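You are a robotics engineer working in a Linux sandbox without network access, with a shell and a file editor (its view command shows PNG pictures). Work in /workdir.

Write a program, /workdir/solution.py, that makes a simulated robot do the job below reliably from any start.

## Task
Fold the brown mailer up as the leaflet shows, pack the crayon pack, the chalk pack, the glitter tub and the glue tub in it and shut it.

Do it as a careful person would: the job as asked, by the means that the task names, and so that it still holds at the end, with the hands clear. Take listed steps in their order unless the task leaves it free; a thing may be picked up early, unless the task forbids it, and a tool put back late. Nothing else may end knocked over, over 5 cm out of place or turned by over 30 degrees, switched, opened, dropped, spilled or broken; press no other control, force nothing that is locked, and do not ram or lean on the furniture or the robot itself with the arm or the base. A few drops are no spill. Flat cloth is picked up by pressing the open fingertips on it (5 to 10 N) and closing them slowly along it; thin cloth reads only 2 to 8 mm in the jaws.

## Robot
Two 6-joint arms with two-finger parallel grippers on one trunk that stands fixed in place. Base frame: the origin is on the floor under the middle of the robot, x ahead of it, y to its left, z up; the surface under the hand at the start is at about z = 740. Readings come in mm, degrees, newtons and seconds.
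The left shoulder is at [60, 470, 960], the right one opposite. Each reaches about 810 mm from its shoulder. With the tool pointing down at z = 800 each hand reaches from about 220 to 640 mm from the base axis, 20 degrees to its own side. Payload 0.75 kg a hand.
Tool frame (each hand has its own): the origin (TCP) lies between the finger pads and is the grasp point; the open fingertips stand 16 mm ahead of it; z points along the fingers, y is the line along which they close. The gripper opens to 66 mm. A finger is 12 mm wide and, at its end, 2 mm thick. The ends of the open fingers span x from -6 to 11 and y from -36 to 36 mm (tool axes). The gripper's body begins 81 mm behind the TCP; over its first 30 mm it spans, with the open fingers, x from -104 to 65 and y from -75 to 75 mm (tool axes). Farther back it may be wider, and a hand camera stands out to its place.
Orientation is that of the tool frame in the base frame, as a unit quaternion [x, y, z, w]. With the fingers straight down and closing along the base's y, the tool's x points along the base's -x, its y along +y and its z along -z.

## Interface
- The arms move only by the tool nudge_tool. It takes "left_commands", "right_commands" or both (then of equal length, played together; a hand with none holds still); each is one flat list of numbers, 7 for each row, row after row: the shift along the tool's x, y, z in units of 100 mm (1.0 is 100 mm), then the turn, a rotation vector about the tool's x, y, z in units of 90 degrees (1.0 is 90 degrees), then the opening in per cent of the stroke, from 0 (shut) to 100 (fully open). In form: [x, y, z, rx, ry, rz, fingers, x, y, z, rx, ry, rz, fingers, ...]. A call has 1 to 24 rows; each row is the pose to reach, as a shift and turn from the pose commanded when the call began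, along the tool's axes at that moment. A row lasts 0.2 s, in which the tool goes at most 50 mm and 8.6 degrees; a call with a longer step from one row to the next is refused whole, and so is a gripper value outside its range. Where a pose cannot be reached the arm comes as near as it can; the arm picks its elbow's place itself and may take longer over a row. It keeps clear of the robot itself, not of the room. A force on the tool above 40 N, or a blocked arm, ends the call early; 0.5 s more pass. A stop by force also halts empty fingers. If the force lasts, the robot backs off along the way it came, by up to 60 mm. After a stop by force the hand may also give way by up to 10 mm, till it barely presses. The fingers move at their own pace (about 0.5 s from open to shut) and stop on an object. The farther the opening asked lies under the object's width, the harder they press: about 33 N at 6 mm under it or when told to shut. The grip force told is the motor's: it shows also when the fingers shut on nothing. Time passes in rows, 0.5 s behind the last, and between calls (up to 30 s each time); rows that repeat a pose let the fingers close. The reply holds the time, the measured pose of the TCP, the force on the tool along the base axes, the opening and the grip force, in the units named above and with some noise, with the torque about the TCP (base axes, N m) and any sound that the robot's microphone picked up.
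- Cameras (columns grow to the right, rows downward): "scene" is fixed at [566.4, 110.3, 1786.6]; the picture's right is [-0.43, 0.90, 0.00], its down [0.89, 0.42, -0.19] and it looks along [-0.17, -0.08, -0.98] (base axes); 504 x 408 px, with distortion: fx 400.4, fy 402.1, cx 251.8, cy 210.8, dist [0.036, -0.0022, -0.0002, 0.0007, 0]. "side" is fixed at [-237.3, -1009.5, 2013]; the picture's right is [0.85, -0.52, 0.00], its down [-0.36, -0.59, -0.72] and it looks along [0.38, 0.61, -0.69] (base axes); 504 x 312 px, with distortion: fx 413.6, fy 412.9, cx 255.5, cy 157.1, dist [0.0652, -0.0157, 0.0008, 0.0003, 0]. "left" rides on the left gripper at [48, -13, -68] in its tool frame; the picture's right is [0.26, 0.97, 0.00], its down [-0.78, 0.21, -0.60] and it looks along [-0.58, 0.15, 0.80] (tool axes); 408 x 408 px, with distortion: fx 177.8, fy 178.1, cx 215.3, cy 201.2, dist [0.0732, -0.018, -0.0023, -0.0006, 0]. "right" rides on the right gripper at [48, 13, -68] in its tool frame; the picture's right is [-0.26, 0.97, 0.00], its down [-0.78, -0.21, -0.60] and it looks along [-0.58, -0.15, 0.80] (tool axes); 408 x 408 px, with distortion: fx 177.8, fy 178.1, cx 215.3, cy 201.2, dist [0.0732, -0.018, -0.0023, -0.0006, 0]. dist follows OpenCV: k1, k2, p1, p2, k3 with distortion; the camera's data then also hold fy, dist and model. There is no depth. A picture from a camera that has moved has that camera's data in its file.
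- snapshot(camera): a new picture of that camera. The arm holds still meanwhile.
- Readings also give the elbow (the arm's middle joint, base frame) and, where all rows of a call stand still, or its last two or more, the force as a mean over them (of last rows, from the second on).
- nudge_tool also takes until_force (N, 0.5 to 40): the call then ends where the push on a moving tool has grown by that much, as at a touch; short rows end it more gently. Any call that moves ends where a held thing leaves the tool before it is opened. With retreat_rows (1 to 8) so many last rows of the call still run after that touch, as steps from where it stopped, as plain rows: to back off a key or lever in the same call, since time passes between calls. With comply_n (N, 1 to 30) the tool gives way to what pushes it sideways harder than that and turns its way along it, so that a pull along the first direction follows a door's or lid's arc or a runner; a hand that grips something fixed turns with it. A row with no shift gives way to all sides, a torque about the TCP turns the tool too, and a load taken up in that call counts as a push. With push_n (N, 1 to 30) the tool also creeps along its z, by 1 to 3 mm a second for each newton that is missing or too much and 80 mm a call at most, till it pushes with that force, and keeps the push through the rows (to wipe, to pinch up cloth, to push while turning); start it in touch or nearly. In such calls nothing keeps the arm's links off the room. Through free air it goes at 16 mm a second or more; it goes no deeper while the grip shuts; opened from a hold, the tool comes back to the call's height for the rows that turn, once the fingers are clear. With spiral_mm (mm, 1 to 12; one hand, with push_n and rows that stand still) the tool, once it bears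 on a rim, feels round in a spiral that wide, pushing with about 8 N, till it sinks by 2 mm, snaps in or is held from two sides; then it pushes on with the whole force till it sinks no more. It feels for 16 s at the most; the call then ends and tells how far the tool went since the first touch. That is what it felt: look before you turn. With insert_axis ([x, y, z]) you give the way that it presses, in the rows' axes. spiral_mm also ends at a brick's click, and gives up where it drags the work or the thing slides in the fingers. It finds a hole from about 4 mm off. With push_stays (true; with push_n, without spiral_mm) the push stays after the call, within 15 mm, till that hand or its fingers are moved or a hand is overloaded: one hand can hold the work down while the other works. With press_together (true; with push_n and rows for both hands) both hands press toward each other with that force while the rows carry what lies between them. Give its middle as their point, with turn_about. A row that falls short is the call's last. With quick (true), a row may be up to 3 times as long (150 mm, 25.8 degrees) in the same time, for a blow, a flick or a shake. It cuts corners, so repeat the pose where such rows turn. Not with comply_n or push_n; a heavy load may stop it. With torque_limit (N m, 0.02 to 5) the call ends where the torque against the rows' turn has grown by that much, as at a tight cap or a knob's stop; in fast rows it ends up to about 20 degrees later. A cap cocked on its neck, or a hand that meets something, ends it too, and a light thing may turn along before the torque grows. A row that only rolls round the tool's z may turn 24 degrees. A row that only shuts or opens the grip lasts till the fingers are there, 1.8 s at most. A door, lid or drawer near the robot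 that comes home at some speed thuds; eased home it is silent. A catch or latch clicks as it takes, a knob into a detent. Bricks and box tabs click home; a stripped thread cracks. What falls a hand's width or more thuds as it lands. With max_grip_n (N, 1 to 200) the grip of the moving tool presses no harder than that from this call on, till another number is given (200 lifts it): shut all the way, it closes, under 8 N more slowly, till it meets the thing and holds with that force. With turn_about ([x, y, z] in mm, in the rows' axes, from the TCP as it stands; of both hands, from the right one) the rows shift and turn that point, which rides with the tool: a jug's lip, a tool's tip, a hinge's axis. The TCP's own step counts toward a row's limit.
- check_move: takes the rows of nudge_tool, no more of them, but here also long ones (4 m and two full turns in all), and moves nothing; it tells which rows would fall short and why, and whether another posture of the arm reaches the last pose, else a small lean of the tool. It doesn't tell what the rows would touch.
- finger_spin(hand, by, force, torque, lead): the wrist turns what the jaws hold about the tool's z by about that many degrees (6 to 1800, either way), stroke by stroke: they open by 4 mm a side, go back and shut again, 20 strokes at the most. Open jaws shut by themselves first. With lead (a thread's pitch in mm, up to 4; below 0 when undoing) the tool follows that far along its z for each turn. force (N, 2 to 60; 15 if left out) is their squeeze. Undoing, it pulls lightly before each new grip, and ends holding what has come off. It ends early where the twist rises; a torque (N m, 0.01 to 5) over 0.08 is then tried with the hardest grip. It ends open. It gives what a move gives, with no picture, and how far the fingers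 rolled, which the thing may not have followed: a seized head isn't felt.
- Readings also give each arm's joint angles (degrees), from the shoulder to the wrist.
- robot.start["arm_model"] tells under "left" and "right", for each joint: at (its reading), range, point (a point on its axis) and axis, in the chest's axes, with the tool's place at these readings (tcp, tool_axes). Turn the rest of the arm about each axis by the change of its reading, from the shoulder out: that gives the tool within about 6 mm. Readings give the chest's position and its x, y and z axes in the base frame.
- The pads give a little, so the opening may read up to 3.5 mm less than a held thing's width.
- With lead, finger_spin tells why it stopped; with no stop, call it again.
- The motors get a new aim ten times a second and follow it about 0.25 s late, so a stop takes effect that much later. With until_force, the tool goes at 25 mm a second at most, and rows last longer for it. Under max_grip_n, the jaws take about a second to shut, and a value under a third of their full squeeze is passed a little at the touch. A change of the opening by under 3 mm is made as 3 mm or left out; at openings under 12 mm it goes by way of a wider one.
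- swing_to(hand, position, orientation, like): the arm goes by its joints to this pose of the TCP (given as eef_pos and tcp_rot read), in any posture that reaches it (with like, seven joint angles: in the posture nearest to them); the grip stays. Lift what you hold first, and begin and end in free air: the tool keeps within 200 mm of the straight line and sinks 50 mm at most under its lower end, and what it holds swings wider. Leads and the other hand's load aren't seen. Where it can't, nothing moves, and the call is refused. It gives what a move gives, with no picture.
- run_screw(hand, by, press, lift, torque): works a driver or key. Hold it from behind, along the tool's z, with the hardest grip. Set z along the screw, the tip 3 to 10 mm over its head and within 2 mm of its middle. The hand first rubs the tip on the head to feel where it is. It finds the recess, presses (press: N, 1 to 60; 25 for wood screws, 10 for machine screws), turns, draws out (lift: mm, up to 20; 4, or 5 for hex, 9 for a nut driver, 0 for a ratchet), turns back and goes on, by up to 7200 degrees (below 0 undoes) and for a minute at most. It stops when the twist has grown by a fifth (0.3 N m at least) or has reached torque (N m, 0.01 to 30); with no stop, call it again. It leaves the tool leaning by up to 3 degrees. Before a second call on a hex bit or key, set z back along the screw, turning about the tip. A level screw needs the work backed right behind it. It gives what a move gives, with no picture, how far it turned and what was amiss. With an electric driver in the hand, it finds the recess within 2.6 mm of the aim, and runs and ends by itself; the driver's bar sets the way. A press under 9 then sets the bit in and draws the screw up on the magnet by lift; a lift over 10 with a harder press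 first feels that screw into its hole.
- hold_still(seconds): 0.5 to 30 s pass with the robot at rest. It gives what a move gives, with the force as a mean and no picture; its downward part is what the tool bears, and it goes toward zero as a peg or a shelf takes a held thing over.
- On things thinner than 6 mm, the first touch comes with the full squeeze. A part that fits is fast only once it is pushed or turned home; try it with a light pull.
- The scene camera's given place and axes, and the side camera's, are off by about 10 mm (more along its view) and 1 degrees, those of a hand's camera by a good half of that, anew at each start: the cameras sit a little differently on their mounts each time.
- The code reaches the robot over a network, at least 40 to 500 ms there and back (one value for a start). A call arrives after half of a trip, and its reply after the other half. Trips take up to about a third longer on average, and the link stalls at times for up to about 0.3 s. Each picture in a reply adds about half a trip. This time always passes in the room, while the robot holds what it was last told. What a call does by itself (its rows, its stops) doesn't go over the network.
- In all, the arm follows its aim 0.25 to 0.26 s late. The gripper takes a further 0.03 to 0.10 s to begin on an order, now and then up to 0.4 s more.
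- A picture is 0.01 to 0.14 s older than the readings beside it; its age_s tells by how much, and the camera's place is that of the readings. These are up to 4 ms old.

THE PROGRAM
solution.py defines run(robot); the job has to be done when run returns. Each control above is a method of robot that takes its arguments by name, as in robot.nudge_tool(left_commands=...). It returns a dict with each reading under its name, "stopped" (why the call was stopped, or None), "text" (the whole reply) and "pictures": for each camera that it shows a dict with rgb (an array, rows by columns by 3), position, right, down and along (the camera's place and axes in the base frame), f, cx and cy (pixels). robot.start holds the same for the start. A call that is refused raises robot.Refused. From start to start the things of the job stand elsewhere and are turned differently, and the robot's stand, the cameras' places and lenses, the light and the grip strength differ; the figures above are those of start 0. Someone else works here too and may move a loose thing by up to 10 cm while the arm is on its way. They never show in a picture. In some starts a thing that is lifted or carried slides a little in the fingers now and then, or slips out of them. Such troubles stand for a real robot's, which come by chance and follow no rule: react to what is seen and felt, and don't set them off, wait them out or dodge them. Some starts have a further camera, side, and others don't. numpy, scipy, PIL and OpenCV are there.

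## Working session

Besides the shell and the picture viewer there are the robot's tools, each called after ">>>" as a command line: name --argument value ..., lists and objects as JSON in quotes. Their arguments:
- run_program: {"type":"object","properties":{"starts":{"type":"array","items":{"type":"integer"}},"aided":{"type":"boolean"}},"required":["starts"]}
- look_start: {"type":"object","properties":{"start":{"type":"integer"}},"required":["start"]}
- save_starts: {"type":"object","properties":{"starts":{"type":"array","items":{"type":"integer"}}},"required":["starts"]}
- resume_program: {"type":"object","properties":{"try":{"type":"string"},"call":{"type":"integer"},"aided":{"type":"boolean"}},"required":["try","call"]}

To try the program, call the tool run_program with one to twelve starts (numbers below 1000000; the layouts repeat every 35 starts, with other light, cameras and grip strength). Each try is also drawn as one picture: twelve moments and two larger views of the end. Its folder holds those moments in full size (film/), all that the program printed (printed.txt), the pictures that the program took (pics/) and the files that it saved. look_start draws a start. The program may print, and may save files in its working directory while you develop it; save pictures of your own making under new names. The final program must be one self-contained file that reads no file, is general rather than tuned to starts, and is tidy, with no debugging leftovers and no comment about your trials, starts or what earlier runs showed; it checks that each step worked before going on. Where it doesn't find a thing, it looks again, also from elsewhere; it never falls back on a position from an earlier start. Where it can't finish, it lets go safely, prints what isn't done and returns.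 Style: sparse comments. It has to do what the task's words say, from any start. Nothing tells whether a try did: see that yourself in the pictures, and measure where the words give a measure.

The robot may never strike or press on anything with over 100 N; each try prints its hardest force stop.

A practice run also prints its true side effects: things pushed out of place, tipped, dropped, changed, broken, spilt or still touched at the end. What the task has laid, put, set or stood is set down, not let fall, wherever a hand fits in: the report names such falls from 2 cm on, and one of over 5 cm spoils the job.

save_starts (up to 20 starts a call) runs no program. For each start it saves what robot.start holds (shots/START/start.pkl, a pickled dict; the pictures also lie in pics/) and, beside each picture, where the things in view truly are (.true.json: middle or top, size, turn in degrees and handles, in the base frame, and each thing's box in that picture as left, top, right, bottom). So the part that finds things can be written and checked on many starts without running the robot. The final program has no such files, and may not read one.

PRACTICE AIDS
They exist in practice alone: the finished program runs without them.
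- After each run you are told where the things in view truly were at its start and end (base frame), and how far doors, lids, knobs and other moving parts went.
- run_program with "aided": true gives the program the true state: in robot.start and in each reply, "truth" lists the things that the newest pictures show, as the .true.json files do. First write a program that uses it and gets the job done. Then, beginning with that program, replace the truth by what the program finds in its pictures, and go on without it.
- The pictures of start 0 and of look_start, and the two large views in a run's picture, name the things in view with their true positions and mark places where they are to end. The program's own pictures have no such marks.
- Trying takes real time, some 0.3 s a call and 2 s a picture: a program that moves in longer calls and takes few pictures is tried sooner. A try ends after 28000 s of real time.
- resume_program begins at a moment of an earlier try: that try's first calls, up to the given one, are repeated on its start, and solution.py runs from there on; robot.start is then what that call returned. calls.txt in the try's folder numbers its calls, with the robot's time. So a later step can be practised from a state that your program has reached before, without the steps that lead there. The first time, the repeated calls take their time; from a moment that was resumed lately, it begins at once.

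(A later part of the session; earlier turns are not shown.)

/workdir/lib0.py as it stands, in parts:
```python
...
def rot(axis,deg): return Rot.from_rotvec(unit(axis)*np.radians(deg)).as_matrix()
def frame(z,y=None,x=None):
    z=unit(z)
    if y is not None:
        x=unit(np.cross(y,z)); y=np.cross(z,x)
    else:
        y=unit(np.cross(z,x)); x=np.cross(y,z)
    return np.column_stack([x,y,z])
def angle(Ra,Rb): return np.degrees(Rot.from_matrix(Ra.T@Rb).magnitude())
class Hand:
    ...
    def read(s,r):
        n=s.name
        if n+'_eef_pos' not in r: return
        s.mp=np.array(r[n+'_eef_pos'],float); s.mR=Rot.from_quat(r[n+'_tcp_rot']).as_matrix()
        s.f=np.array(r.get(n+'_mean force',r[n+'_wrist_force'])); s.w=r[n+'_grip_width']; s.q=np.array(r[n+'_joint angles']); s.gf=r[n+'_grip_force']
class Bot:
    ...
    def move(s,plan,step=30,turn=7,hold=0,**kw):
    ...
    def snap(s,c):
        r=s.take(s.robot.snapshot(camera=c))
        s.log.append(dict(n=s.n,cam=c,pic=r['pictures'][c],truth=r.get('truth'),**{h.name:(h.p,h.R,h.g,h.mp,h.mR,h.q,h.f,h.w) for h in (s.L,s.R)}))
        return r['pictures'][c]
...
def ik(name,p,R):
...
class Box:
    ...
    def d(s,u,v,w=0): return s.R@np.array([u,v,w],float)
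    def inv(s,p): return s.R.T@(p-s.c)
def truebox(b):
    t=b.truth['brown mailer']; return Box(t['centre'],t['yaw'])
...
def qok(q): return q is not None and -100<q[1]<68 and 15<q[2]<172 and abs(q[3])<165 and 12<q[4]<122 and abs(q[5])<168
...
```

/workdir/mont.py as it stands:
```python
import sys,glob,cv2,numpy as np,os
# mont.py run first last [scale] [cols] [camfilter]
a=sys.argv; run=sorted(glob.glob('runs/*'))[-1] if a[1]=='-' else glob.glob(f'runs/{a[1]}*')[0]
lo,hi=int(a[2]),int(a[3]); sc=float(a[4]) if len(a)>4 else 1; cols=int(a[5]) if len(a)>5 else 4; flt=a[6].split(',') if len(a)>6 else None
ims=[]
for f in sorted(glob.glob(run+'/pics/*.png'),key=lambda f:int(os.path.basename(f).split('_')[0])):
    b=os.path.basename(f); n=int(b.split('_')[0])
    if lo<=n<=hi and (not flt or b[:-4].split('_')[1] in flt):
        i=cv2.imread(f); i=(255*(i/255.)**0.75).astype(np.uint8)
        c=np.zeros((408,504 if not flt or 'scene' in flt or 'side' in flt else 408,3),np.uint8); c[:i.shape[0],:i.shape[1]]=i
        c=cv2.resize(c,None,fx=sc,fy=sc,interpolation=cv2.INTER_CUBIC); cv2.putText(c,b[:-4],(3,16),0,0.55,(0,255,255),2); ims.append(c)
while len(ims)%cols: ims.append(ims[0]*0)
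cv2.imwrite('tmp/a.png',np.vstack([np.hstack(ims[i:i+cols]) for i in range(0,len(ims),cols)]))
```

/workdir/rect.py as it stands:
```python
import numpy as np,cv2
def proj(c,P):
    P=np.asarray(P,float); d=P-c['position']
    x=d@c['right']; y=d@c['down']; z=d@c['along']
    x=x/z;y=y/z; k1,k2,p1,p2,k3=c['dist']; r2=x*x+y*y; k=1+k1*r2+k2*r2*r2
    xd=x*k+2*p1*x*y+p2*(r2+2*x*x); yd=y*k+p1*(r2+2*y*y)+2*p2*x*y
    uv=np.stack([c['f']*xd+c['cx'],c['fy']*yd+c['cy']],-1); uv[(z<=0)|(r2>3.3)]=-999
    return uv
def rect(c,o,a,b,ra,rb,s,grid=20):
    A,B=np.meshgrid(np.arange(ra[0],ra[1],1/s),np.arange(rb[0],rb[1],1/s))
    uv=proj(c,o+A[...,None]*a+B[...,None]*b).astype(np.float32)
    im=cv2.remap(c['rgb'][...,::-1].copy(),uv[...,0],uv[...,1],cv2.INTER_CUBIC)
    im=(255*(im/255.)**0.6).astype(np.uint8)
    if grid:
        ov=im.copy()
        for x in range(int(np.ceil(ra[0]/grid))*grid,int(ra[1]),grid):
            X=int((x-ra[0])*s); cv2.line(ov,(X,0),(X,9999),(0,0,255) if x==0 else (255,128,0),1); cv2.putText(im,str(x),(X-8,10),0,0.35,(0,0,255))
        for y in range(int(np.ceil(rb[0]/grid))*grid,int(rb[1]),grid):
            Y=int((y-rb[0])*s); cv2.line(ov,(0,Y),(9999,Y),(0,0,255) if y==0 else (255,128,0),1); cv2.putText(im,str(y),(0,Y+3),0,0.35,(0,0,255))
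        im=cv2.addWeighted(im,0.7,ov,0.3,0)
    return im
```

>>> run_program --starts '[27]' --aided true

```text
start 27: the program ran to its end; ended at 88 s after 45 calls; force stops 0; side effects: kit box is still touched; picture: runs/017_start27/film.png
truly, at the start (base frame, mm): brown mailer middle [369.0, 146.0, 741.0], turned -89.0 degrees; crayon pack middle [561.0, -310.0, 753.0], turned -171.0 degrees; brown mailer inside top [373.0, 146.0, 743.0], turned -89.0 degrees; chalk pack middle [481.0, -317.0, 753.0], turned -176.0 degrees; glitter tub middle [551.0, -210.0, 756.0], turned -174.0 degrees; glue tub middle [472.0, -218.0, 756.0], turned -174.0 degrees; brown mailer right outer wall middle [371.0, 11.0, 741.0], turned to 0.0 degrees (shut 90.0, open 0.0); brown mailer right wall top middle [372.0, -23.0, 741.0], turned to 0.0 degrees (shut 90.0, open 0.0); brown mailer right front ear middle [280.0, 17.0, 741.0], turned to -0.0 degrees (shut 90.0, open 0.0); brown mailer right inner wall middle [373.0, -58.0, 741.0], turned to 0.0 degrees (shut 90.0, open 0.0); brown mailer right back ear middle [463.0, 21.0, 741.0], turned to 0.0 degrees (shut 90.0, open 0.0); brown mailer front wall middle [276.0, 145.0, 741.0], turned to 0.0 degrees (shut 90.0, open 0.0); brown mailer back wall middle [462.0, 148.0, 741.0], turned to -0.0 degrees (shut 90.0, open 0.0); brown mailer right lid wing middle [556.0, 34.0, 741.0], turned to 0.0 degrees (shut 90.0, open 0.0); brown mailer lid middle [553.0, 150.0, 741.0], turned to -0.0 degrees (shut 90.0, open 0.0); brown mailer left outer wall middle [366.0, 281.0, 741.0], turned to 0.0 degrees (shut 90.0, open 0.0)
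truly, at the end (base frame, mm): brown mailer middle [416.0, 150.0, 741.0], turned -90.0 degrees; crayon pack middle [561.0, -310.0, 753.0], turned -171.0 degrees; brown mailer inside top [420.0, 150.0, 743.0], turned -90.0 degrees; chalk pack middle [481.0, -317.0, 753.0], turned -176.0 degrees; glitter tub middle [551.0, -210.0, 756.0], turned -174.0 degrees; glue tub middle [472.0, -218.0, 756.0], turned -174.0 degrees; brown mailer right outer wall middle [415.0, 15.0, 742.0], turned to 0.0 degrees (shut 90.0, open 0.0); brown mailer right back ear middle [507.0, 22.0, 742.0], turned to 0.0 degrees (shut 90.0, open 0.0); brown mailer front wall middle [323.0, 151.0, 742.0], turned to 0.7 degrees (shut 90.0, open 0.0); brown mailer right front ear middle [323.0, 23.0, 742.0], turned to -0.0 degrees (shut 90.0, open 0.0); brown mailer right wall top middle [415.0, -20.0, 742.0], turned to -0.0 degrees (shut 90.0, open 0.0); brown mailer back wall middle [509.0, 150.0, 741.0], turned to 0.0 degrees (shut 90.0, open 0.0); brown mailer right inner wall middle [414.0, -54.0, 742.0], turned to -0.0 degrees (shut 90.0, open 0.0); brown mailer right lid wing middle [600.0, 34.0, 742.0], turned to 0.0 degrees (shut 90.0, open 0.0); brown mailer lid middle [600.0, 149.0, 741.0], turned to -0.0 degrees (shut 90.0, open 0.0); brown mailer left front ear middle [325.0, 278.0, 742.0], turned to -0.0 degrees (shut 90.0, open 0.0)
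truly, parts that move: brown mailer right outer wall turns from 90 (shut) to 0 (open) degrees: 0 at the start, 0 to 0 on the way, 0 at the end; brown mailer right wall top turns from 90 (shut) to 0 (open) degrees: 0 at the start, 0 to 0 on the way, -0 at the end; brown mailer right front ear turns from 90 (shut) to 0 (open) degrees: -0 at the start, -0 to -0 on the way, -0 at the end; brown mailer right inner wall turns from 90 (shut) to 0 (open) degrees: 0 at the start, 0 to 0 on the way, -0 at the end; brown mailer right back ear turns from 90 (shut) to 0 (open) degrees: 0 at the start, 0 to 0 on the way, 0 at the end; brown mailer front wall turns from 90 (shut) to 0 (open) degrees: 0 at the start, 0 to 0.7 on the way, 0.7 at the end; brown mailer back wall turns from 90 (shut) to 0 (open) degrees: -0 at the start, -0 to -0 on the way, 0 at the end; brown mailer right lid wing turns from 90 (shut) to 0 (open) degrees: 0 at the start, 0 to 0 on the way, 0 at the end
2  left cmd [369.  143.5 753. ] err [ 1.6 -3.   8.1] rot [-0.4 -0.1 -0. ] f [-3.4  5.2 10.4] w 66.1 q [ 46.6  37.3   0.   94.9   0.2  47.4 -42.6]
3  left cmd [414.  143.5 753. ] err [-5.6 -9.9  7.9] rot [-0.8 -0.  -0.7] f [-11.8   7.3  10.8] w 66.1 q [ 43.8  41.9   0.   85.6   0.6  51.9 -46.3]
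drag [ 0.8 78.  47. ] [-0.8 74.8 35.3] [ 1.5 -1.5 -8.3] 66.1 0.1 | 5  [403.0, 140.0, 742.0] -89.0 0
10  right cmd [434.3  63.8 731.9] err [ 6.6  5.3 20.5] rot [ 1.5 -1.3 -0.2] f [ -7.5 -11.3  16.5] w 0.0 q [55.1 56.5  0.  69.2 -4.6 12.3  5.1]
held [  60. -134.   60.] [  58.1 -132.4   55.7] [ 5.5 -9.8 -5.2] 66.1 0.0 | 11  [409.0, 148.0, 742.0] -89.0 0
down [  60. -136.   -5.] [  64.9 -135.3    2.9] [ 0.1 -1.8  9.4] 66.1 0.2 | 13  [409.0, 148.0, 742.0] -89.0 0
shut [  60.  -112.1   -2.1] [  66.1 -120.5    2.9] [-5.2  3.3  8.8] 17.8 4.1 | 15  [411.0, 149.0, 742.0] -88.0 0
15 [  60.  -110.8   13. ] [  60.  -119.4    3.9] [-1.8 -3.6 -8.5] 16.6 1.0 | 18 fw=0 [415.0, 150.0, 742.0] -90.0 0
30 [ 60.  -98.7  29. ] [  56.8 -101.4   21.2] [ 3.2 -5.2 -6.6] 0.5 0.1 | 20 fw=0 [415.0, 150.0, 741.0] -90.0 0
45 [ 60.  -89.7  44. ] [ 56.9 -92.2  35.4] [ 0.9 -1.3 -7.8] 0.5 0.2 | 22 fw=0 [415.0, 150.0, 741.0] -90.0 0
58 [ 60.  -75.3  57. ] [ 57.4 -77.8  47.8] [ 1.1 -0.7 -7.9] 0.5 0.0 | 24 fw=0 [415.0, 150.0, 742.0] -90.0 0
free [  60.  -137.8   53. ] [  59.4 -139.4   47.9] [  6.5 -11.3  -5.6] 66.1 0.0 | 27 fw=0 [415.0, 151.0, 741.0] -90.0 0
under [  60.  -105.6   25. ] [  57.1 -109.1   23.6] [-11.2  13.2  -0.3] 65.5 0.2 | 29 fw=0 [415.0, 150.0, 742.0] -90.0 0
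70 [ 60.  -78.8  42.3] [ 61.6 -80.6  45.2] [-7.5  8.6  1.3] 66.1 0.3 | 31 fw=0 [415.0, 150.0, 741.0] -90.0 0
back [  60.  -103.2   19. ] [ 62.1 -99.8  25.4] [ 1.4 -1.2  4.1] 66.1 0.0 | 33 fw=0 [415.0, 150.0, 741.0] -90.0 0
90 [ 60.  -63.5  45. ] [ 61.1 -64.5  48.7] [-8.5  9.7  1.8] 66.1 0.1 | 35 fw=0 [415.0, 150.0, 742.0] -90.0 0
back [  60.  -103.2   19. ] [  60.8 -101.4   18.3] [ 5.7 -6.4 -1.7] 66.1 0.2 | 37 fw=0 [415.0, 150.0, 741.0] -90.0 0
115 [ 60.  -44.3  40.8] [ 61.3 -45.4  45.1] [-9.3  9.6  1.8] 66.1 0.1 | 39 fw=0 [415.0, 150.0, 741.0] -90.0 0
back [  60.  -103.2   19. ] [  60.9 -103.2   18.1] [ 5.9 -6.9 -2.5] 66.1 0.1 | 41 fw=0 [415.0, 150.0, 741.0] -90.0 0
140 [ 60.  -28.4  28.9] [ 61.9 -34.1  34.4] [-14.5  14.    6.3] 66.1 0.0 | 43 fw=0 [416.0, 150.0, 742.0] -90.0 0
back [  60.  -103.2   19. ] [  60.7 -102.6   17.4] [ 6.  -7.3 -2.1] 66.1 0.1 | 45 fw=0 [416.0, 150.0, 741.0] -90.0 0
```

```bash
cd /workdir && python3 mont.py - 5 40 2 1 left
```

```text
(no output)
```

View /workdir/tmp/a.png

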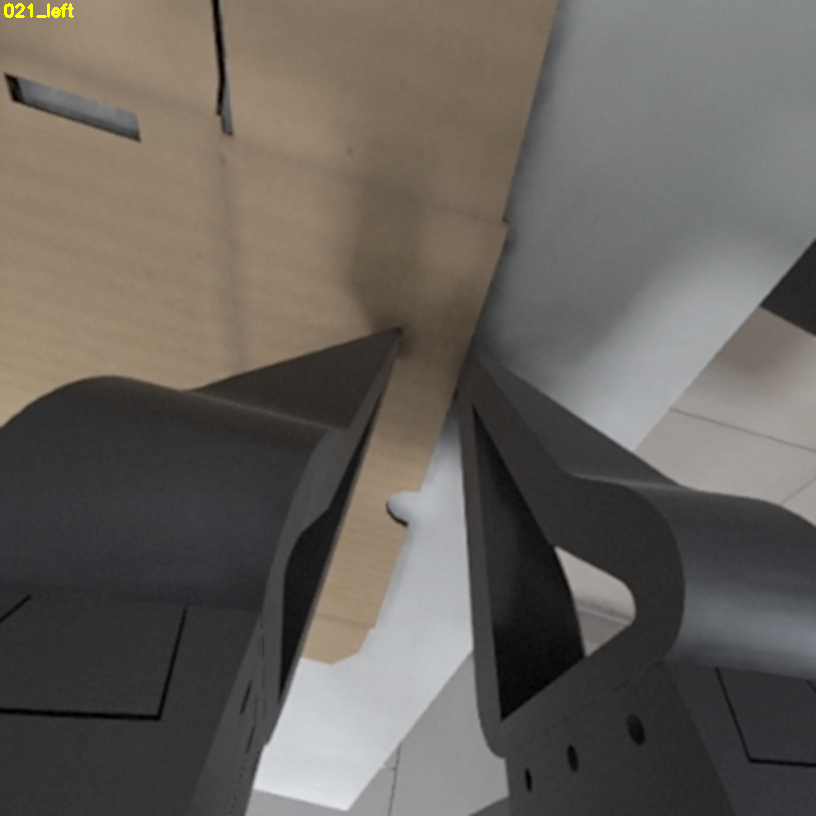

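```bash
cd /workdir && cat > dq.py <<'E'
import sys,glob,pickle
exec(open('lib0.py').read())
np.set_printoptions(precision=2,suppress=True,linewidth=170)
log=pickle.load(open(glob.glob(f'runs/{sys.argv[1]}*/log.pkl')[0],'rb')); h=sys.argv[2]
for e in log:
    if 'rows' not in e or h not in e['rows']: continue
    p,R,g,mp,mR,q,f,w=e[h]; qc=ik(h,p,R); qm=ik(h,mp,mR)
    qs=np.array([ik(h,r[0],r[1]) for r in e['rows'][h]]); d=qs[-1]-qs[max(0,len(qs)-5)]
    print(e['n'],'dq',qm-qc,'dir',''.join('+' if x>0.05 else '-' if x<-0.05 else '0' for x in d),'f',f,'rd-ik',(q[[0,1,3,4,5,6]]-qm).round(1) if len(sys.argv)>3 else '')
E
python3 dq.py 017 left
```

```text
1 dq [-0.04 -0.49 -0.7   0.27  0.61 -0.07] dir -+++-- f [ 0.8 -0.8  4.7] rd-ik 
2 dq [ 0.02 -0.76 -0.56  0.29  0.96 -0.2 ] dir 0+00-0 f [-3.4  5.2 10.4] rd-ik 
3 dq [ 1.07 -0.83 -0.21  0.74  0.48 -0.06] dir -+-0+- f [-11.8   7.3  10.8] rd-ik 
4 dq [ 0.01  1.48 -0.31  0.36  0.22 -0.05] dir 0--0+0 f [ 1.5 -1.5 -8.3] rd-ik 
6 dq [-0.11  0.99 -0.26  0.2  -0.02 -0.25] dir +-+--+ f [ 10.1 -11.4  -5.9] rd-ik 
7 dq [-0.34  1.02 -0.48  0.23  0.18 -0.28] dir +-+--+ f [ 4.9 -9.1 -5.3] rd-ik 
8 dq [-0.37  0.83 -0.3   0.2   0.07 -0.41] dir +-+--+ f [  7.  -11.9  -4.1] rd-ik 
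12 dq [ 0.14 -0.85 -0.34  0.29  0.27 -0.26] dir -++--+ f [ 0.1 -1.8  9.4] rd-ik 
14 dq [ 1.22 -0.63 -0.02  0.32  0.38 -0.06] dir 000000 f [-5.25  3.28  8.78] rd-ik 
17 dq [ 1.01  1.2  -0.08 -0.14  0.15  0.41] dir ---++- f [-1.8 -3.6 -8.5] rd-ik 
19 dq [ 0.14  0.74  0.5  -0.21 -0.51  0.03] dir ---++- f [ 3.2 -5.2 -6.6] rd-ik 
21 dq [ 0.18  1.07 -0.01 -0.29  0.19  0.39] dir ---++- f [ 0.9 -1.3 -7.8] rd-ik 
23 dq [ 0.22  1.14 -0.02 -0.33  0.13  0.44] dir ---++- f [ 1.1 -0.7 -7.9] rd-ik 
25 dq [ 0.22  1.14 -0.13 -0.28  0.35  0.48] dir 000000 f [-3.21  5.35  0.06] rd-ik 
26 dq [ 0.17  0.85 -0.35 -0.05  0.35  0.18] dir 000000 f [  6.53 -11.29  -5.62] rd-ik 
28 dq [ 0.07 -0.12  0.66  0.13  0.15  0.45] dir -0-0+- f [-11.2  13.2  -0.3] rd-ik 
30 dq [ 0.24 -0.52  0.31  0.09 -0.15  0.17] dir -+-0+- f [-7.54  8.62  1.29] rd-ik 
32 dq [-0.24 -0.69 -0.21  0.14  0.07 -0.03] dir +++0-+ f [ 1.4  -1.19  4.12] rd-ik 
34 dq [ 0.12 -0.57  0.26  0.1  -0.04  0.04] dir -+-0+- f [-8.53  9.65  1.77] rd-ik 
36 dq [-0.18  0.39 -0.58  0.16  0.29 -0.14] dir +++0-+ f [ 5.68 -6.43 -1.66] rd-ik 
38 dq [ 0.14 -0.63  0.25  0.11  0.02  0.06] dir -+-0+- f [-9.32  9.57  1.79] rd-ik 
40 dq [-0.01  0.33 -0.41  0.18  0.29  0.09] dir +++0-+ f [ 5.91 -6.88 -2.52] rd-ik 
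42 dq [ 0.58 -0.78  0.36  0.26  0.52 -1.52] dir -+-0+- f [-14.5   13.96   6.27] rd-ik 
44 dq [-0.07  0.37 -0.33  0.16  0.05 -0.03] dir +++0-+ f [ 5.98 -7.34 -2.07] rd-ik 
```

```bash
cd /workdir
cat >> lib0.py <<'E'
SH={'left':np.array([60,470,960.]),'right':np.array([60,-470,960.])}
DOWN=frame(-Z,y=[0,1,0])
def polar(name,p,R):
    z=R[:,2]; d=p-199.7*z-SH[name]; psi=np.degrees(np.arctan2(d[1],d[0]))
    Q=rot(Z,-psi)@R; ax=np.cross(-Z,Q[:,2]); s=np.linalg.norm(ax)
    t=ax/max(s,1e-9)*np.arctan2(s,-Q[2,2]); T=Rot.from_rotvec(-t).as_matrix()@Q@DOWN.T
    return np.array([psi,np.hypot(d[0],d[1]),p[2],t[0],t[1],np.degrees(np.arctan2(T[1,0],T[0,0]))])
def unpolar(name,c):
    R=rot(Z,c[0])@Rot.from_rotvec([c[3],c[4],0]).as_matrix()@rot(Z,c[5])@DOWN
    zw=c[2]-199.7*R[2,2]-960; r=min(c[1],np.sqrt(max(596**2-zw**2,1)))
    return SH[name]+rot(Z,c[0])@[r,0,zw]+199.7*R[:,2],R
def route(h,p,R,high=0,g=None):
    a,e=polar(h.name,h.p,h.R),polar(h.name,p,R); a2,e2=a.copy(),e.copy(); a2[2]=max(a[2],high); e2[2]=max(e[2],high)
    out=[]
    for c0,c1 in ((a,a2),(a2,e2),(e2,e)):
        (p0,R0),(p1,R1)=unpolar(h.name,c0),unpolar(h.name,c1)
        n=int(np.ceil(max(np.linalg.norm(p1-p0)/35,(abs(c1[5]-c0[5]+c1[0]-c0[0])+np.degrees(np.linalg.norm(c1[3:5]-c0[3:5])))/7)-1e-6))
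        out+=[(*unpolar(h.name,c0+(c1-c0)*i/n),g) for i in range(1,n+1)]
    return out[:-1]+[(p,R,g)]
E
cat > exp.py <<'E'
def go(b):
    L,R=b.L,b.R; B=truebox(b)
    rng=np.random.default_rng(int(B.c[0]))
    park={L:np.array([250,600,1000.]),R:np.array([250,-600,1000.])}
    b.move({h:route(h,park[h],DOWN) for h in (L,R)},hold=2,step=45,turn=8.4); b.snap('scene')
    for h in (L,R):
        k=0; tries=0
        while k<14 and tries<20000:
            tries+=1
            az=rng.uniform(-180,180); tilt=rng.uniform(0,45)
            RR=rot([np.cos(np.radians(az)),np.sin(np.radians(az)),0],tilt)@rot(Z,rng.uniform(-180,180))@DOWN
            p=B(rng.uniform(-240,240),rng.uniform(-130,200),rng.uniform(50,130) if k%2 else rng.uniform(130,260))
            q=ik(h.name,p,RR)
            if not qok(q) or (p-200*RR[:,2])[0]<240 or not 290<p[0]<520 or abs(q[5])>150 or abs(q[3])>90: continue
            cam=p+RR@[48,0,-68]; d=RR@[-0.2,0,1]; hit=B.inv(cam+d*(743-cam[2])/d[2])
            if abs(hit[0])>150 or not -90<hit[1]<200: continue
            b.move({h:route(h,p,RR,880,100)},hold=2,step=45,turn=8.4)
            b.snap(h.name); k+=1
            if k%5==0:
                b.go(h,h.p+[3,3,12],hold=2); b.snap(h.name)
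        for g in (60,30,0): b.go(h,g=g,hold=3); b.snap(h.name)
        b.move({h:route(h,park[h],DOWN,900,100)},step=45,turn=8.4)
    b.snap('scene')
E
cat lib0.py exp.py > solution.py; python3 - <<'E'
exec(open('/workdir/lib0.py').read())
R=rot([1,2,0],30)@rot(Z,100)@DOWN; p=np.array([350,100,800.])
c=polar('left',p,R); p2,R2=unpolar('left',c); print(c,p2,angle(R,R2),ik('left',p,R))
E
```

```text
[-47.5 562.  800.   -0.2   0.5 147.5] [350. 100. 800.] 2.0709476695026e-14 [ 47.5  55.7  55.1  10.4  97.4 146.3]
```

>>> run_program --starts '[0,18,31]' --aided true

```text
start 0: the program ran to its end; ended at 204 s after 91 calls; force stops 0; side effects: none; picture: runs/018_start0/film.png
truly, at the start (base frame, mm): brown mailer middle [378.0, 123.0, 741.0], turned -67.0 degrees; crayon pack middle [447.0, -299.0, 753.0], turned 161.0 degrees; brown mailer inside top [382.0, 125.0, 743.0], turned -67.0 degrees; chalk pack middle [373.0, -269.0, 753.0], turned 156.0 degrees; glitter tub middle [485.0, -206.0, 756.0], turned 158.0 degrees; glue tub middle [411.0, -176.0, 756.0], turned 158.0 degrees; brown mailer front wall middle [293.0, 87.0, 741.0], turned to 0.0 degrees (shut 90.0, open 0.0); brown mailer right front ear middle [343.0, -30.0, 741.0], turned to -0.0 degrees (shut 90.0, open 0.0); brown mailer right outer wall middle [430.0, -1.0, 741.0], turned to 0.0 degrees (shut 90.0, open 0.0); brown mailer right wall top middle [444.0, -33.0, 741.0], turned to 0.0 degrees (shut 90.0, open 0.0); brown mailer back wall middle [464.0, 159.0, 741.0], turned to -0.0 degrees (shut 90.0, open 0.0); brown mailer right back ear middle [512.0, 41.0, 741.0], turned to 0.0 degrees (shut 90.0, open 0.0); brown mailer right inner wall middle [457.0, -65.0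, 741.0], turned to 0.0 degrees (shut 90.0, open 0.0); brown mailer left front ear middle [244.0, 205.0, 741.0], turned to -0.0 degrees (shut 90.0, open 0.0); brown mailer left outer wall middle [326.0, 248.0, 741.0], turned to 0.0 degrees (shut 90.0, open 0.0); brown mailer left wall top middle [312.0, 280.0, 741.0], turned to 0.0 degrees (shut 90.0, open 0.0)
truly, at the end (base frame, mm): brown mailer middle [378.0, 123.0, 741.0], turned -67.0 degrees; crayon pack middle [447.0, -299.0, 753.0], turned 161.0 degrees; brown mailer inside top [382.0, 125.0, 743.0], turned -67.0 degrees; chalk pack middle [373.0, -269.0, 753.0], turned 156.0 degrees; glitter tub middle [485.0, -206.0, 756.0], turned 158.0 degrees; glue tub middle [411.0, -176.0, 756.0], turned 158.0 degrees; brown mailer left inner wall middle [299.0, 311.0, 741.0], turned to 0.0 degrees (shut 90.0, open 0.0); brown mailer left wall top middle [312.0, 280.0, 741.0], turned to 0.0 degrees (shut 90.0, open 0.0); brown mailer left outer wall middle [326.0, 248.0, 741.0], turned to 0.0 degrees (shut 90.0, open 0.0); brown mailer left back ear middle [413.0, 276.0, 741.0], turned to 0.0 degrees (shut 90.0, open 0.0)
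truly, parts that move: brown mailer front wall turns from 90 (shut) to 0 (open) degrees: 0 at the start, 0 to 0 on the way, 0 at the end; brown mailer right front ear turns from 90 (shut) to 0 (open) degrees: -0 at the start, -0 to -0 on the way, -0 at the end; brown mailer right outer wall turns from 90 (shut) to 0 (open) degrees: 0 at the start, 0 to 0 on the way, 0 at the end; brown mailer right wall top turns from 90 (shut) to 0 (open) degrees: 0 at the start, 0 to 0 on the way, 0 at the end; brown mailer back wall turns from 90 (shut) to 0 (open) degrees: -0 at the start, -0 to -0 on the way, -0 at the end; brown mailer right back ear turns from 90 (shut) to 0 (open) degrees: 0 at the start, 0 to 0 on the way, 0 at the end; brown mailer right inner wall turns from 90 (shut) to 0 (open) degrees: 0 at the start, 0 to 0 on the way, 0 at the end; brown mailer left front ear turns from 90 (shut) to 0 (open) degrees: -0 at the start, -0 to -0 on the way, -0 at the end

start 18: the program ran to its end; ended at 220 s after 99 calls; force stops 0; side effects: none; picture: runs/018_start18/film.png
truly, at the start (base frame, mm): brown mailer middle [313.0, 92.0, 741.0], turned -65.0 degrees; crayon pack middle [410.0, -315.0, 753.0], turned 171.0 degrees; brown mailer inside top [317.0, 94.0, 743.0], turned -65.0 degrees; chalk pack middle [332.0, -298.0, 753.0], turned 166.0 degrees; glitter tub middle [432.0, -218.0, 756.0], turned 168.0 degrees; glue tub middle [353.0, -201.0, 756.0], turned 168.0 degrees; brown mailer back wall middle [398.0, 132.0, 741.0], turned to -0.0 degrees (shut 90.0, open 0.0); goods tray middle [380.0, -266.0, 746.0], turned 168.0 degrees; brown mailer right outer wall middle [371.0, -30.0, 741.0], turned to 0.0 degrees (shut 90.0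, open 0.0); brown mailer front wall middle [230.0, 53.0, 741.0], turned to 0.0 degrees (shut 90.0, open 0.0); brown mailer right back ear middle [451.0, 16.0, 741.0], turned to 0.0 degrees (shut 90.0, open 0.0); brown mailer right wall top middle [386.0, -61.0, 741.0], turned to 0.0 degrees (shut 90.0, open 0.0); brown mailer right front ear middle [285.0, -62.0, 741.0], turned to -0.0 degrees (shut 90.0, open 0.0); brown mailer left outer wall middle [256.0, 215.0, 741.0], turned to 0.0 degrees (shut 90.0, open 0.0); brown mailer lid middle [480.0, 171.0, 741.0], turned to -0.0 degrees (shut 90.0, open 0.0); brown mailer left back ear middle [342.0, 247.0, 741.0], turned to 0.0 degrees (shut 90.0, open 0.0)
truly, at the end (base frame, mm): brown mailer middle [313.0, 92.0, 741.0], turned -65.0 degrees; crayon pack middle [410.0, -315.0, 753.0], turned 171.0 degrees; brown mailer inside top [317.0, 94.0, 743.0], turned -65.0 degrees; chalk pack middle [332.0, -298.0, 753.0], turned 166.0 degrees; glitter tub middle [432.0, -218.0, 756.0], turned 168.0 degrees; glue tub middle [353.0, -201.0, 756.0], turned 168.0 degrees; brown mailer left inner wall middle [226.0, 277.0, 741.0], turned to 0.0 degrees (shut 90.0, open 0.0); brown mailer left wall top middle [241.0, 246.0, 741.0], turned to 0.0 degrees (shut 90.0, open 0.0); brown mailer left back ear middle [342.0, 247.0, 741.0], turned to 0.0 degrees (shut 90.0, open 0.0); goods tray middle [380.0, -266.0, 746.0], turned 168.0 degrees; brown mailer left lid wing middle [432.0, 276.0, 741.0], turned to 0.0 degrees (shut 90.0, open 0.0)
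truly, parts that move: brown mailer back wall turns from 90 (shut) to 0 (open) degrees: -0 at the start, -0 to -0 on the way, -0 at the end; brown mailer right outer wall turns from 90 (shut) to 0 (open) degrees: 0 at the start, 0 to 0 on the way, 0 at the end; brown mailer front wall turns from 90 (shut) to 0 (open) degrees: 0 at the start, 0 to 0 on the way, 0 at the end; brown mailer right back ear turns from 90 (shut) to 0 (open) degrees: 0 at the start, 0 to 0 on the way, 0 at the end; brown mailer right wall top turns from 90 (shut) to 0 (open) degrees: 0 at the start, 0 to 0 on the way, 0 at the end; brown mailer right front ear turns from 90 (shut) to 0 (open) degrees: -0 at the start, -0 to -0 on the way, -0 at the end; brown mailer left outer wall turns from 90 (shut) to 0 (open) degrees: 0 at the start, 0 to 0 on the way, 0 at the end; brown mailer lid turns from 90 (shut) to 0 (open) degrees: -0 at the start, -0 to -0 on the way, -0 at the end

start 31: the program ran to its end; ended at 210 s after 94 calls; force stops 0; side effects: none; picture: runs/018_start31/film.png
truly, at the start (base frame, mm): brown mailer middle [300.0, 162.0, 741.0], turned -91.0 degrees; crayon pack middle [387.0, -107.0, 753.0], turned -41.0 degrees; brown mailer inside top [304.0, 162.0, 743.0], turned -91.0 degrees; chalk pack middle [444.0, -163.0, 753.0], turned -46.0 degrees; glitter tub middle [317.0, -178.0, 756.0], turned -44.0 degrees; glue tub middle [374.0, -234.0, 756.0], turned -44.0 degrees; brown mailer back wall middle [393.0, 160.0, 741.0], turned to -0.0 degrees (shut 90.0, open 0.0); brown mailer right back ear middle [389.0, 32.0, 741.0], turned to 0.0 degrees (shut 90.0, open 0.0); brown mailer lid middle [485.0, 157.0, 741.0], turned to -0.0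 degrees (shut 90.0, open 0.0); brown mailer right lid wing middle [483.0, 42.0, 741.0], turned to 0.0 degrees (shut 90.0, open 0.0); brown mailer right outer wall middle [297.0, 27.0, 741.0], turned to 0.0 degrees (shut 90.0, open 0.0); brown mailer right wall top middle [296.0, -8.0, 741.0], turned to 0.0 degrees (shut 90.0, open 0.0); brown mailer left back ear middle [395.0, 287.0, 741.0], turned to 0.0 degrees (shut 90.0, open 0.0); brown mailer tuck flap middle [572.0, 155.0, 741.0], turned to -0.0 degrees (shut 90.0, open 0.0); brown mailer left lid wing middle [489.0, 273.0, 741.0], turned to 0.0 degrees (shut 90.0, open 0.0); brown mailer right inner wall middle [295.0, -42.0, 741.0], turned to 0.0 degrees (shut 90.0, open 0.0)
truly, at the end (base frame, mm): brown mailer middle [300.0, 162.0, 741.0], turned -91.0 degrees; crayon pack middle [387.0, -107.0, 753.0], turned -41.0 degrees; brown mailer inside top [304.0, 162.0, 743.0], turned -91.0 degrees; chalk pack middle [444.0, -163.0, 753.0], turned -46.0 degrees; glitter tub middle [317.0, -178.0, 756.0], turned -44.0 degrees; glue tub middle [374.0, -234.0, 756.0], turned -44.0 degrees; brown mailer left inner wall middle [305.0, 366.0, 741.0], turned to 0.0 degrees (shut 90.0, open 0.0); brown mailer left wall top middle [305.0, 332.0, 741.0], turned to 0.0 degrees (shut 90.0, open 0.0); brown mailer left outer wall middle [304.0, 297.0, 741.0], turned to 0.0 degrees (shut 90.0, open 0.0); brown mailer left front ear middle [212.0, 292.0, 741.0], turned to -0.0 degrees (shut 90.0, open 0.0); brown mailer left back ear middle [395.0, 287.0, 741.0], turned to 0.0 degrees (shut 90.0, open 0.0)
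truly, parts that move: brown mailer back wall turns from 90 (shut) to 0 (open) degrees: -0 at the start, -0 to -0 on the way, -0 at the end; brown mailer right back ear turns from 90 (shut) to 0 (open) degrees: 0 at the start, 0 to 0 on the way, 0 at the end; brown mailer lid turns from 90 (shut) to 0 (open) degrees: -0 at the start, -0 to -0 on the way, -0 at the end; brown mailer right lid wing turns from 90 (shut) to 0 (open) degrees: 0 at the start, 0 to 0 on the way, 0 at the end; brown mailer right outer wall turns from 90 (shut) to 0 (open) degrees: 0 at the start, 0 to 0 on the way, 0 at the end; brown mailer right wall top turns from 90 (shut) to 0 (open) degrees: 0 at the start, 0 to 0 on the way, 0 at the end; brown mailer left back ear turns from 90 (shut) to 0 (open) degrees: 0 at the start, 0 to 0 on the way, 0 at the end; brown mailer tuck flap turns from 90 (shut) to 0 (open) degrees: -0 at the start, -0 to -0 on the way, -0 at the end
```

```bash
cd /workdir
python3 - <<'E'
import pickle,cv2,numpy as np
log=pickle.load(open('runs/018_start31/log.pkl','rb'))
ims=[e['pic']['rgb'][...,::-1] for e in log if e.get('cam') in('left','right')]
ims=[cv2.resize(i,None,fx=0.5,fy=0.5,interpolation=cv2.INTER_AREA) for i in ims]
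while len(ims)%8: ims.append(ims[0]*0)
cv2.imwrite('tmp/a.png',np.vstack([np.hstack(ims[i:i+8]) for i in range(0,len(ims),8)]))
ims=[]
for s in range(35):
    st=pickle.load(open(f'shots/{s}/start.pkl','rb'))
    ims.append(cv2.resize(st['pictures']['scene']['rgb'][...,::-1],None,fx=0.45,fy=0.45,interpolation=cv2.INTER_AREA))
cv2.imwrite('tmp/b.png',np.vstack([np.hstack(ims[i:i+7]) for i in range(0,35,7)]))
print({k:v for k,v in st['pictures']['left'].items() if k!='rgb'})
E
```

```text
{'position': array([ 304.6,   11.2, 1072.1]), 'right': array([-0.2498,  0.9682,  0.0156]), 'down': array([0.7833, 0.1926, 0.591 ]), 'along': array([ 0.5692,  0.1599, -0.8065]), 'f': 177.8, 'cx': 215.3, 'cy': 201.2, 'fy': 178.1, 'dist': array([ 0.0732, -0.018 , -0.0023, -0.0006,  0.    ]), 'model': 'radial', 'age_s': 0.045}
```

View /workdir/tmp/a.png

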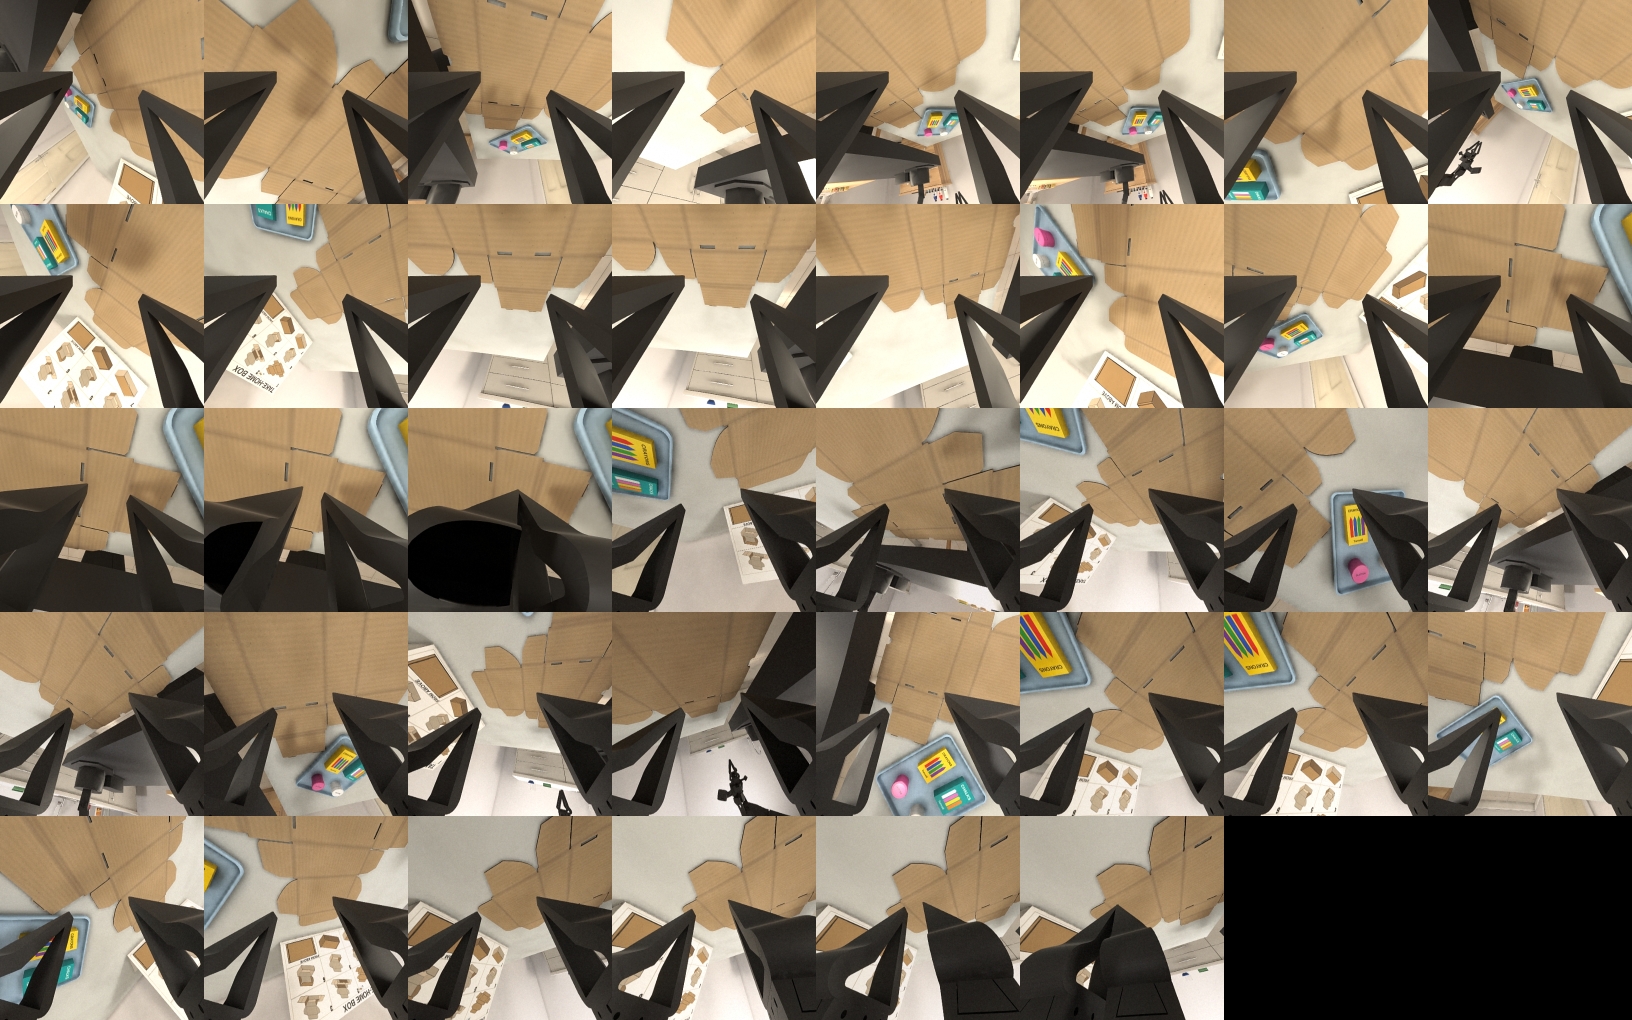

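View /workdir/tmp/b.png

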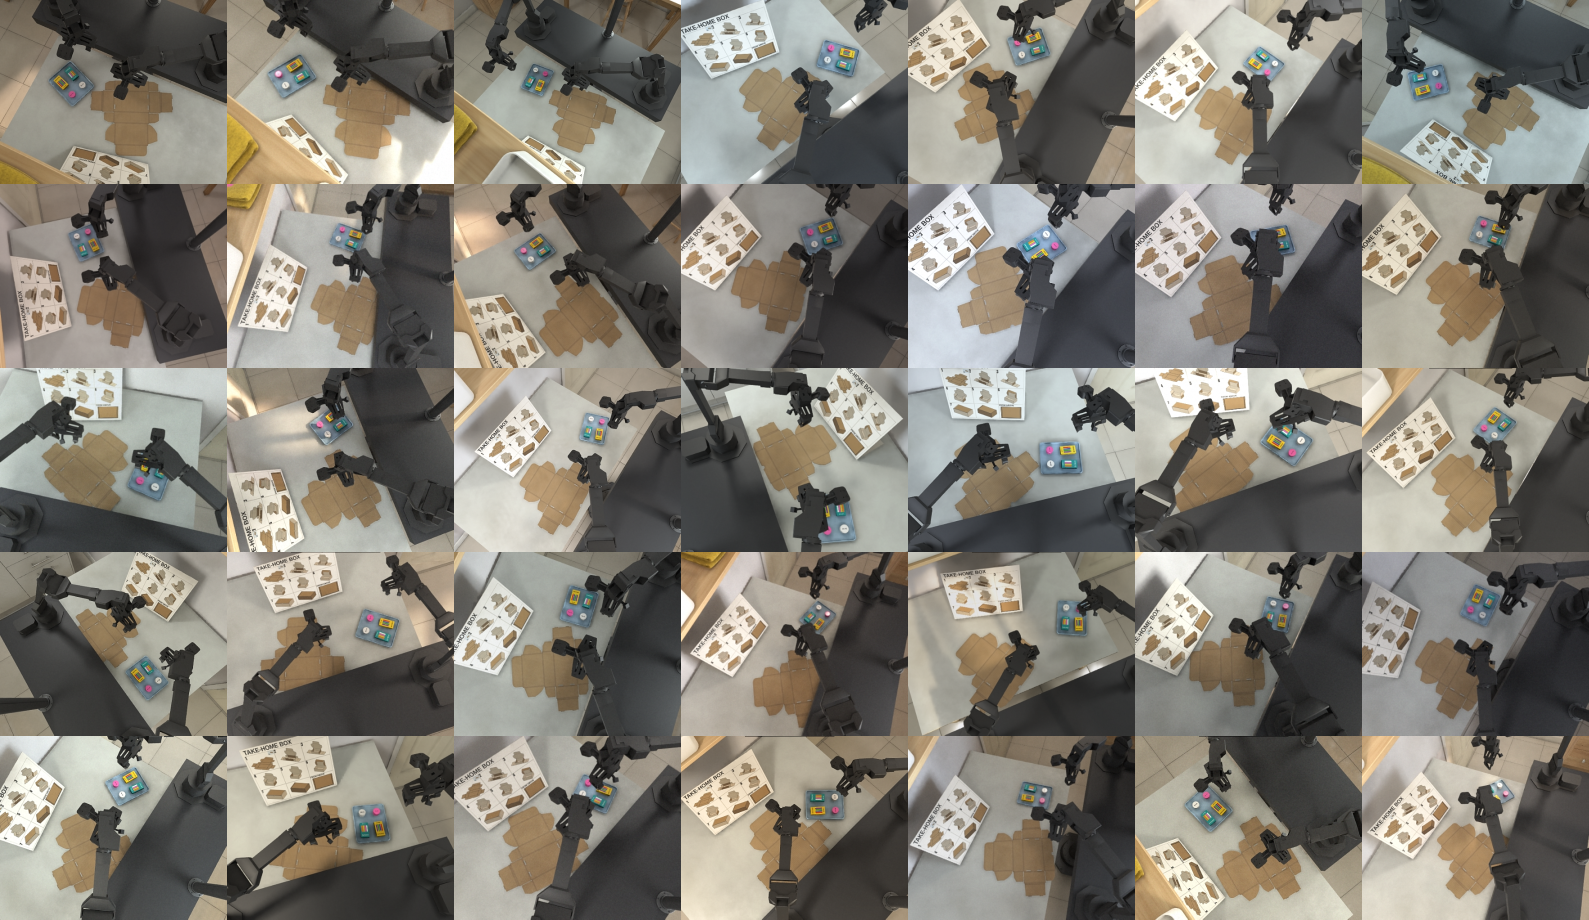

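```bash
cd /workdir && cat > t1.py <<'E'
import pickle,cv2,numpy as np
from rect import *
exec(open('lib0.py').read())
log=pickle.load(open('runs/018_start0/log.pkl','rb')); B=Box([378,123],-67)
P=[e for e in log if e.get('cam') in('left','right')]
ims=[]
for i in np.argsort([-e['pic']['position'][2] for e in P])[:6]:
    im=rect(P[i]['pic'],B(0,0,3),B.u,-B.v,(-260,260),(-320,140),1.0,grid=50); cv2.putText(im,str(i),(5,30),0,1,(0,0,255),2); ims.append(im)
cv2.imwrite('tmp/a.png',np.vstack([np.hstack(ims[:3]),np.hstack(ims[3:])]))
E
python3 t1.py
```

```text
(no output)
```

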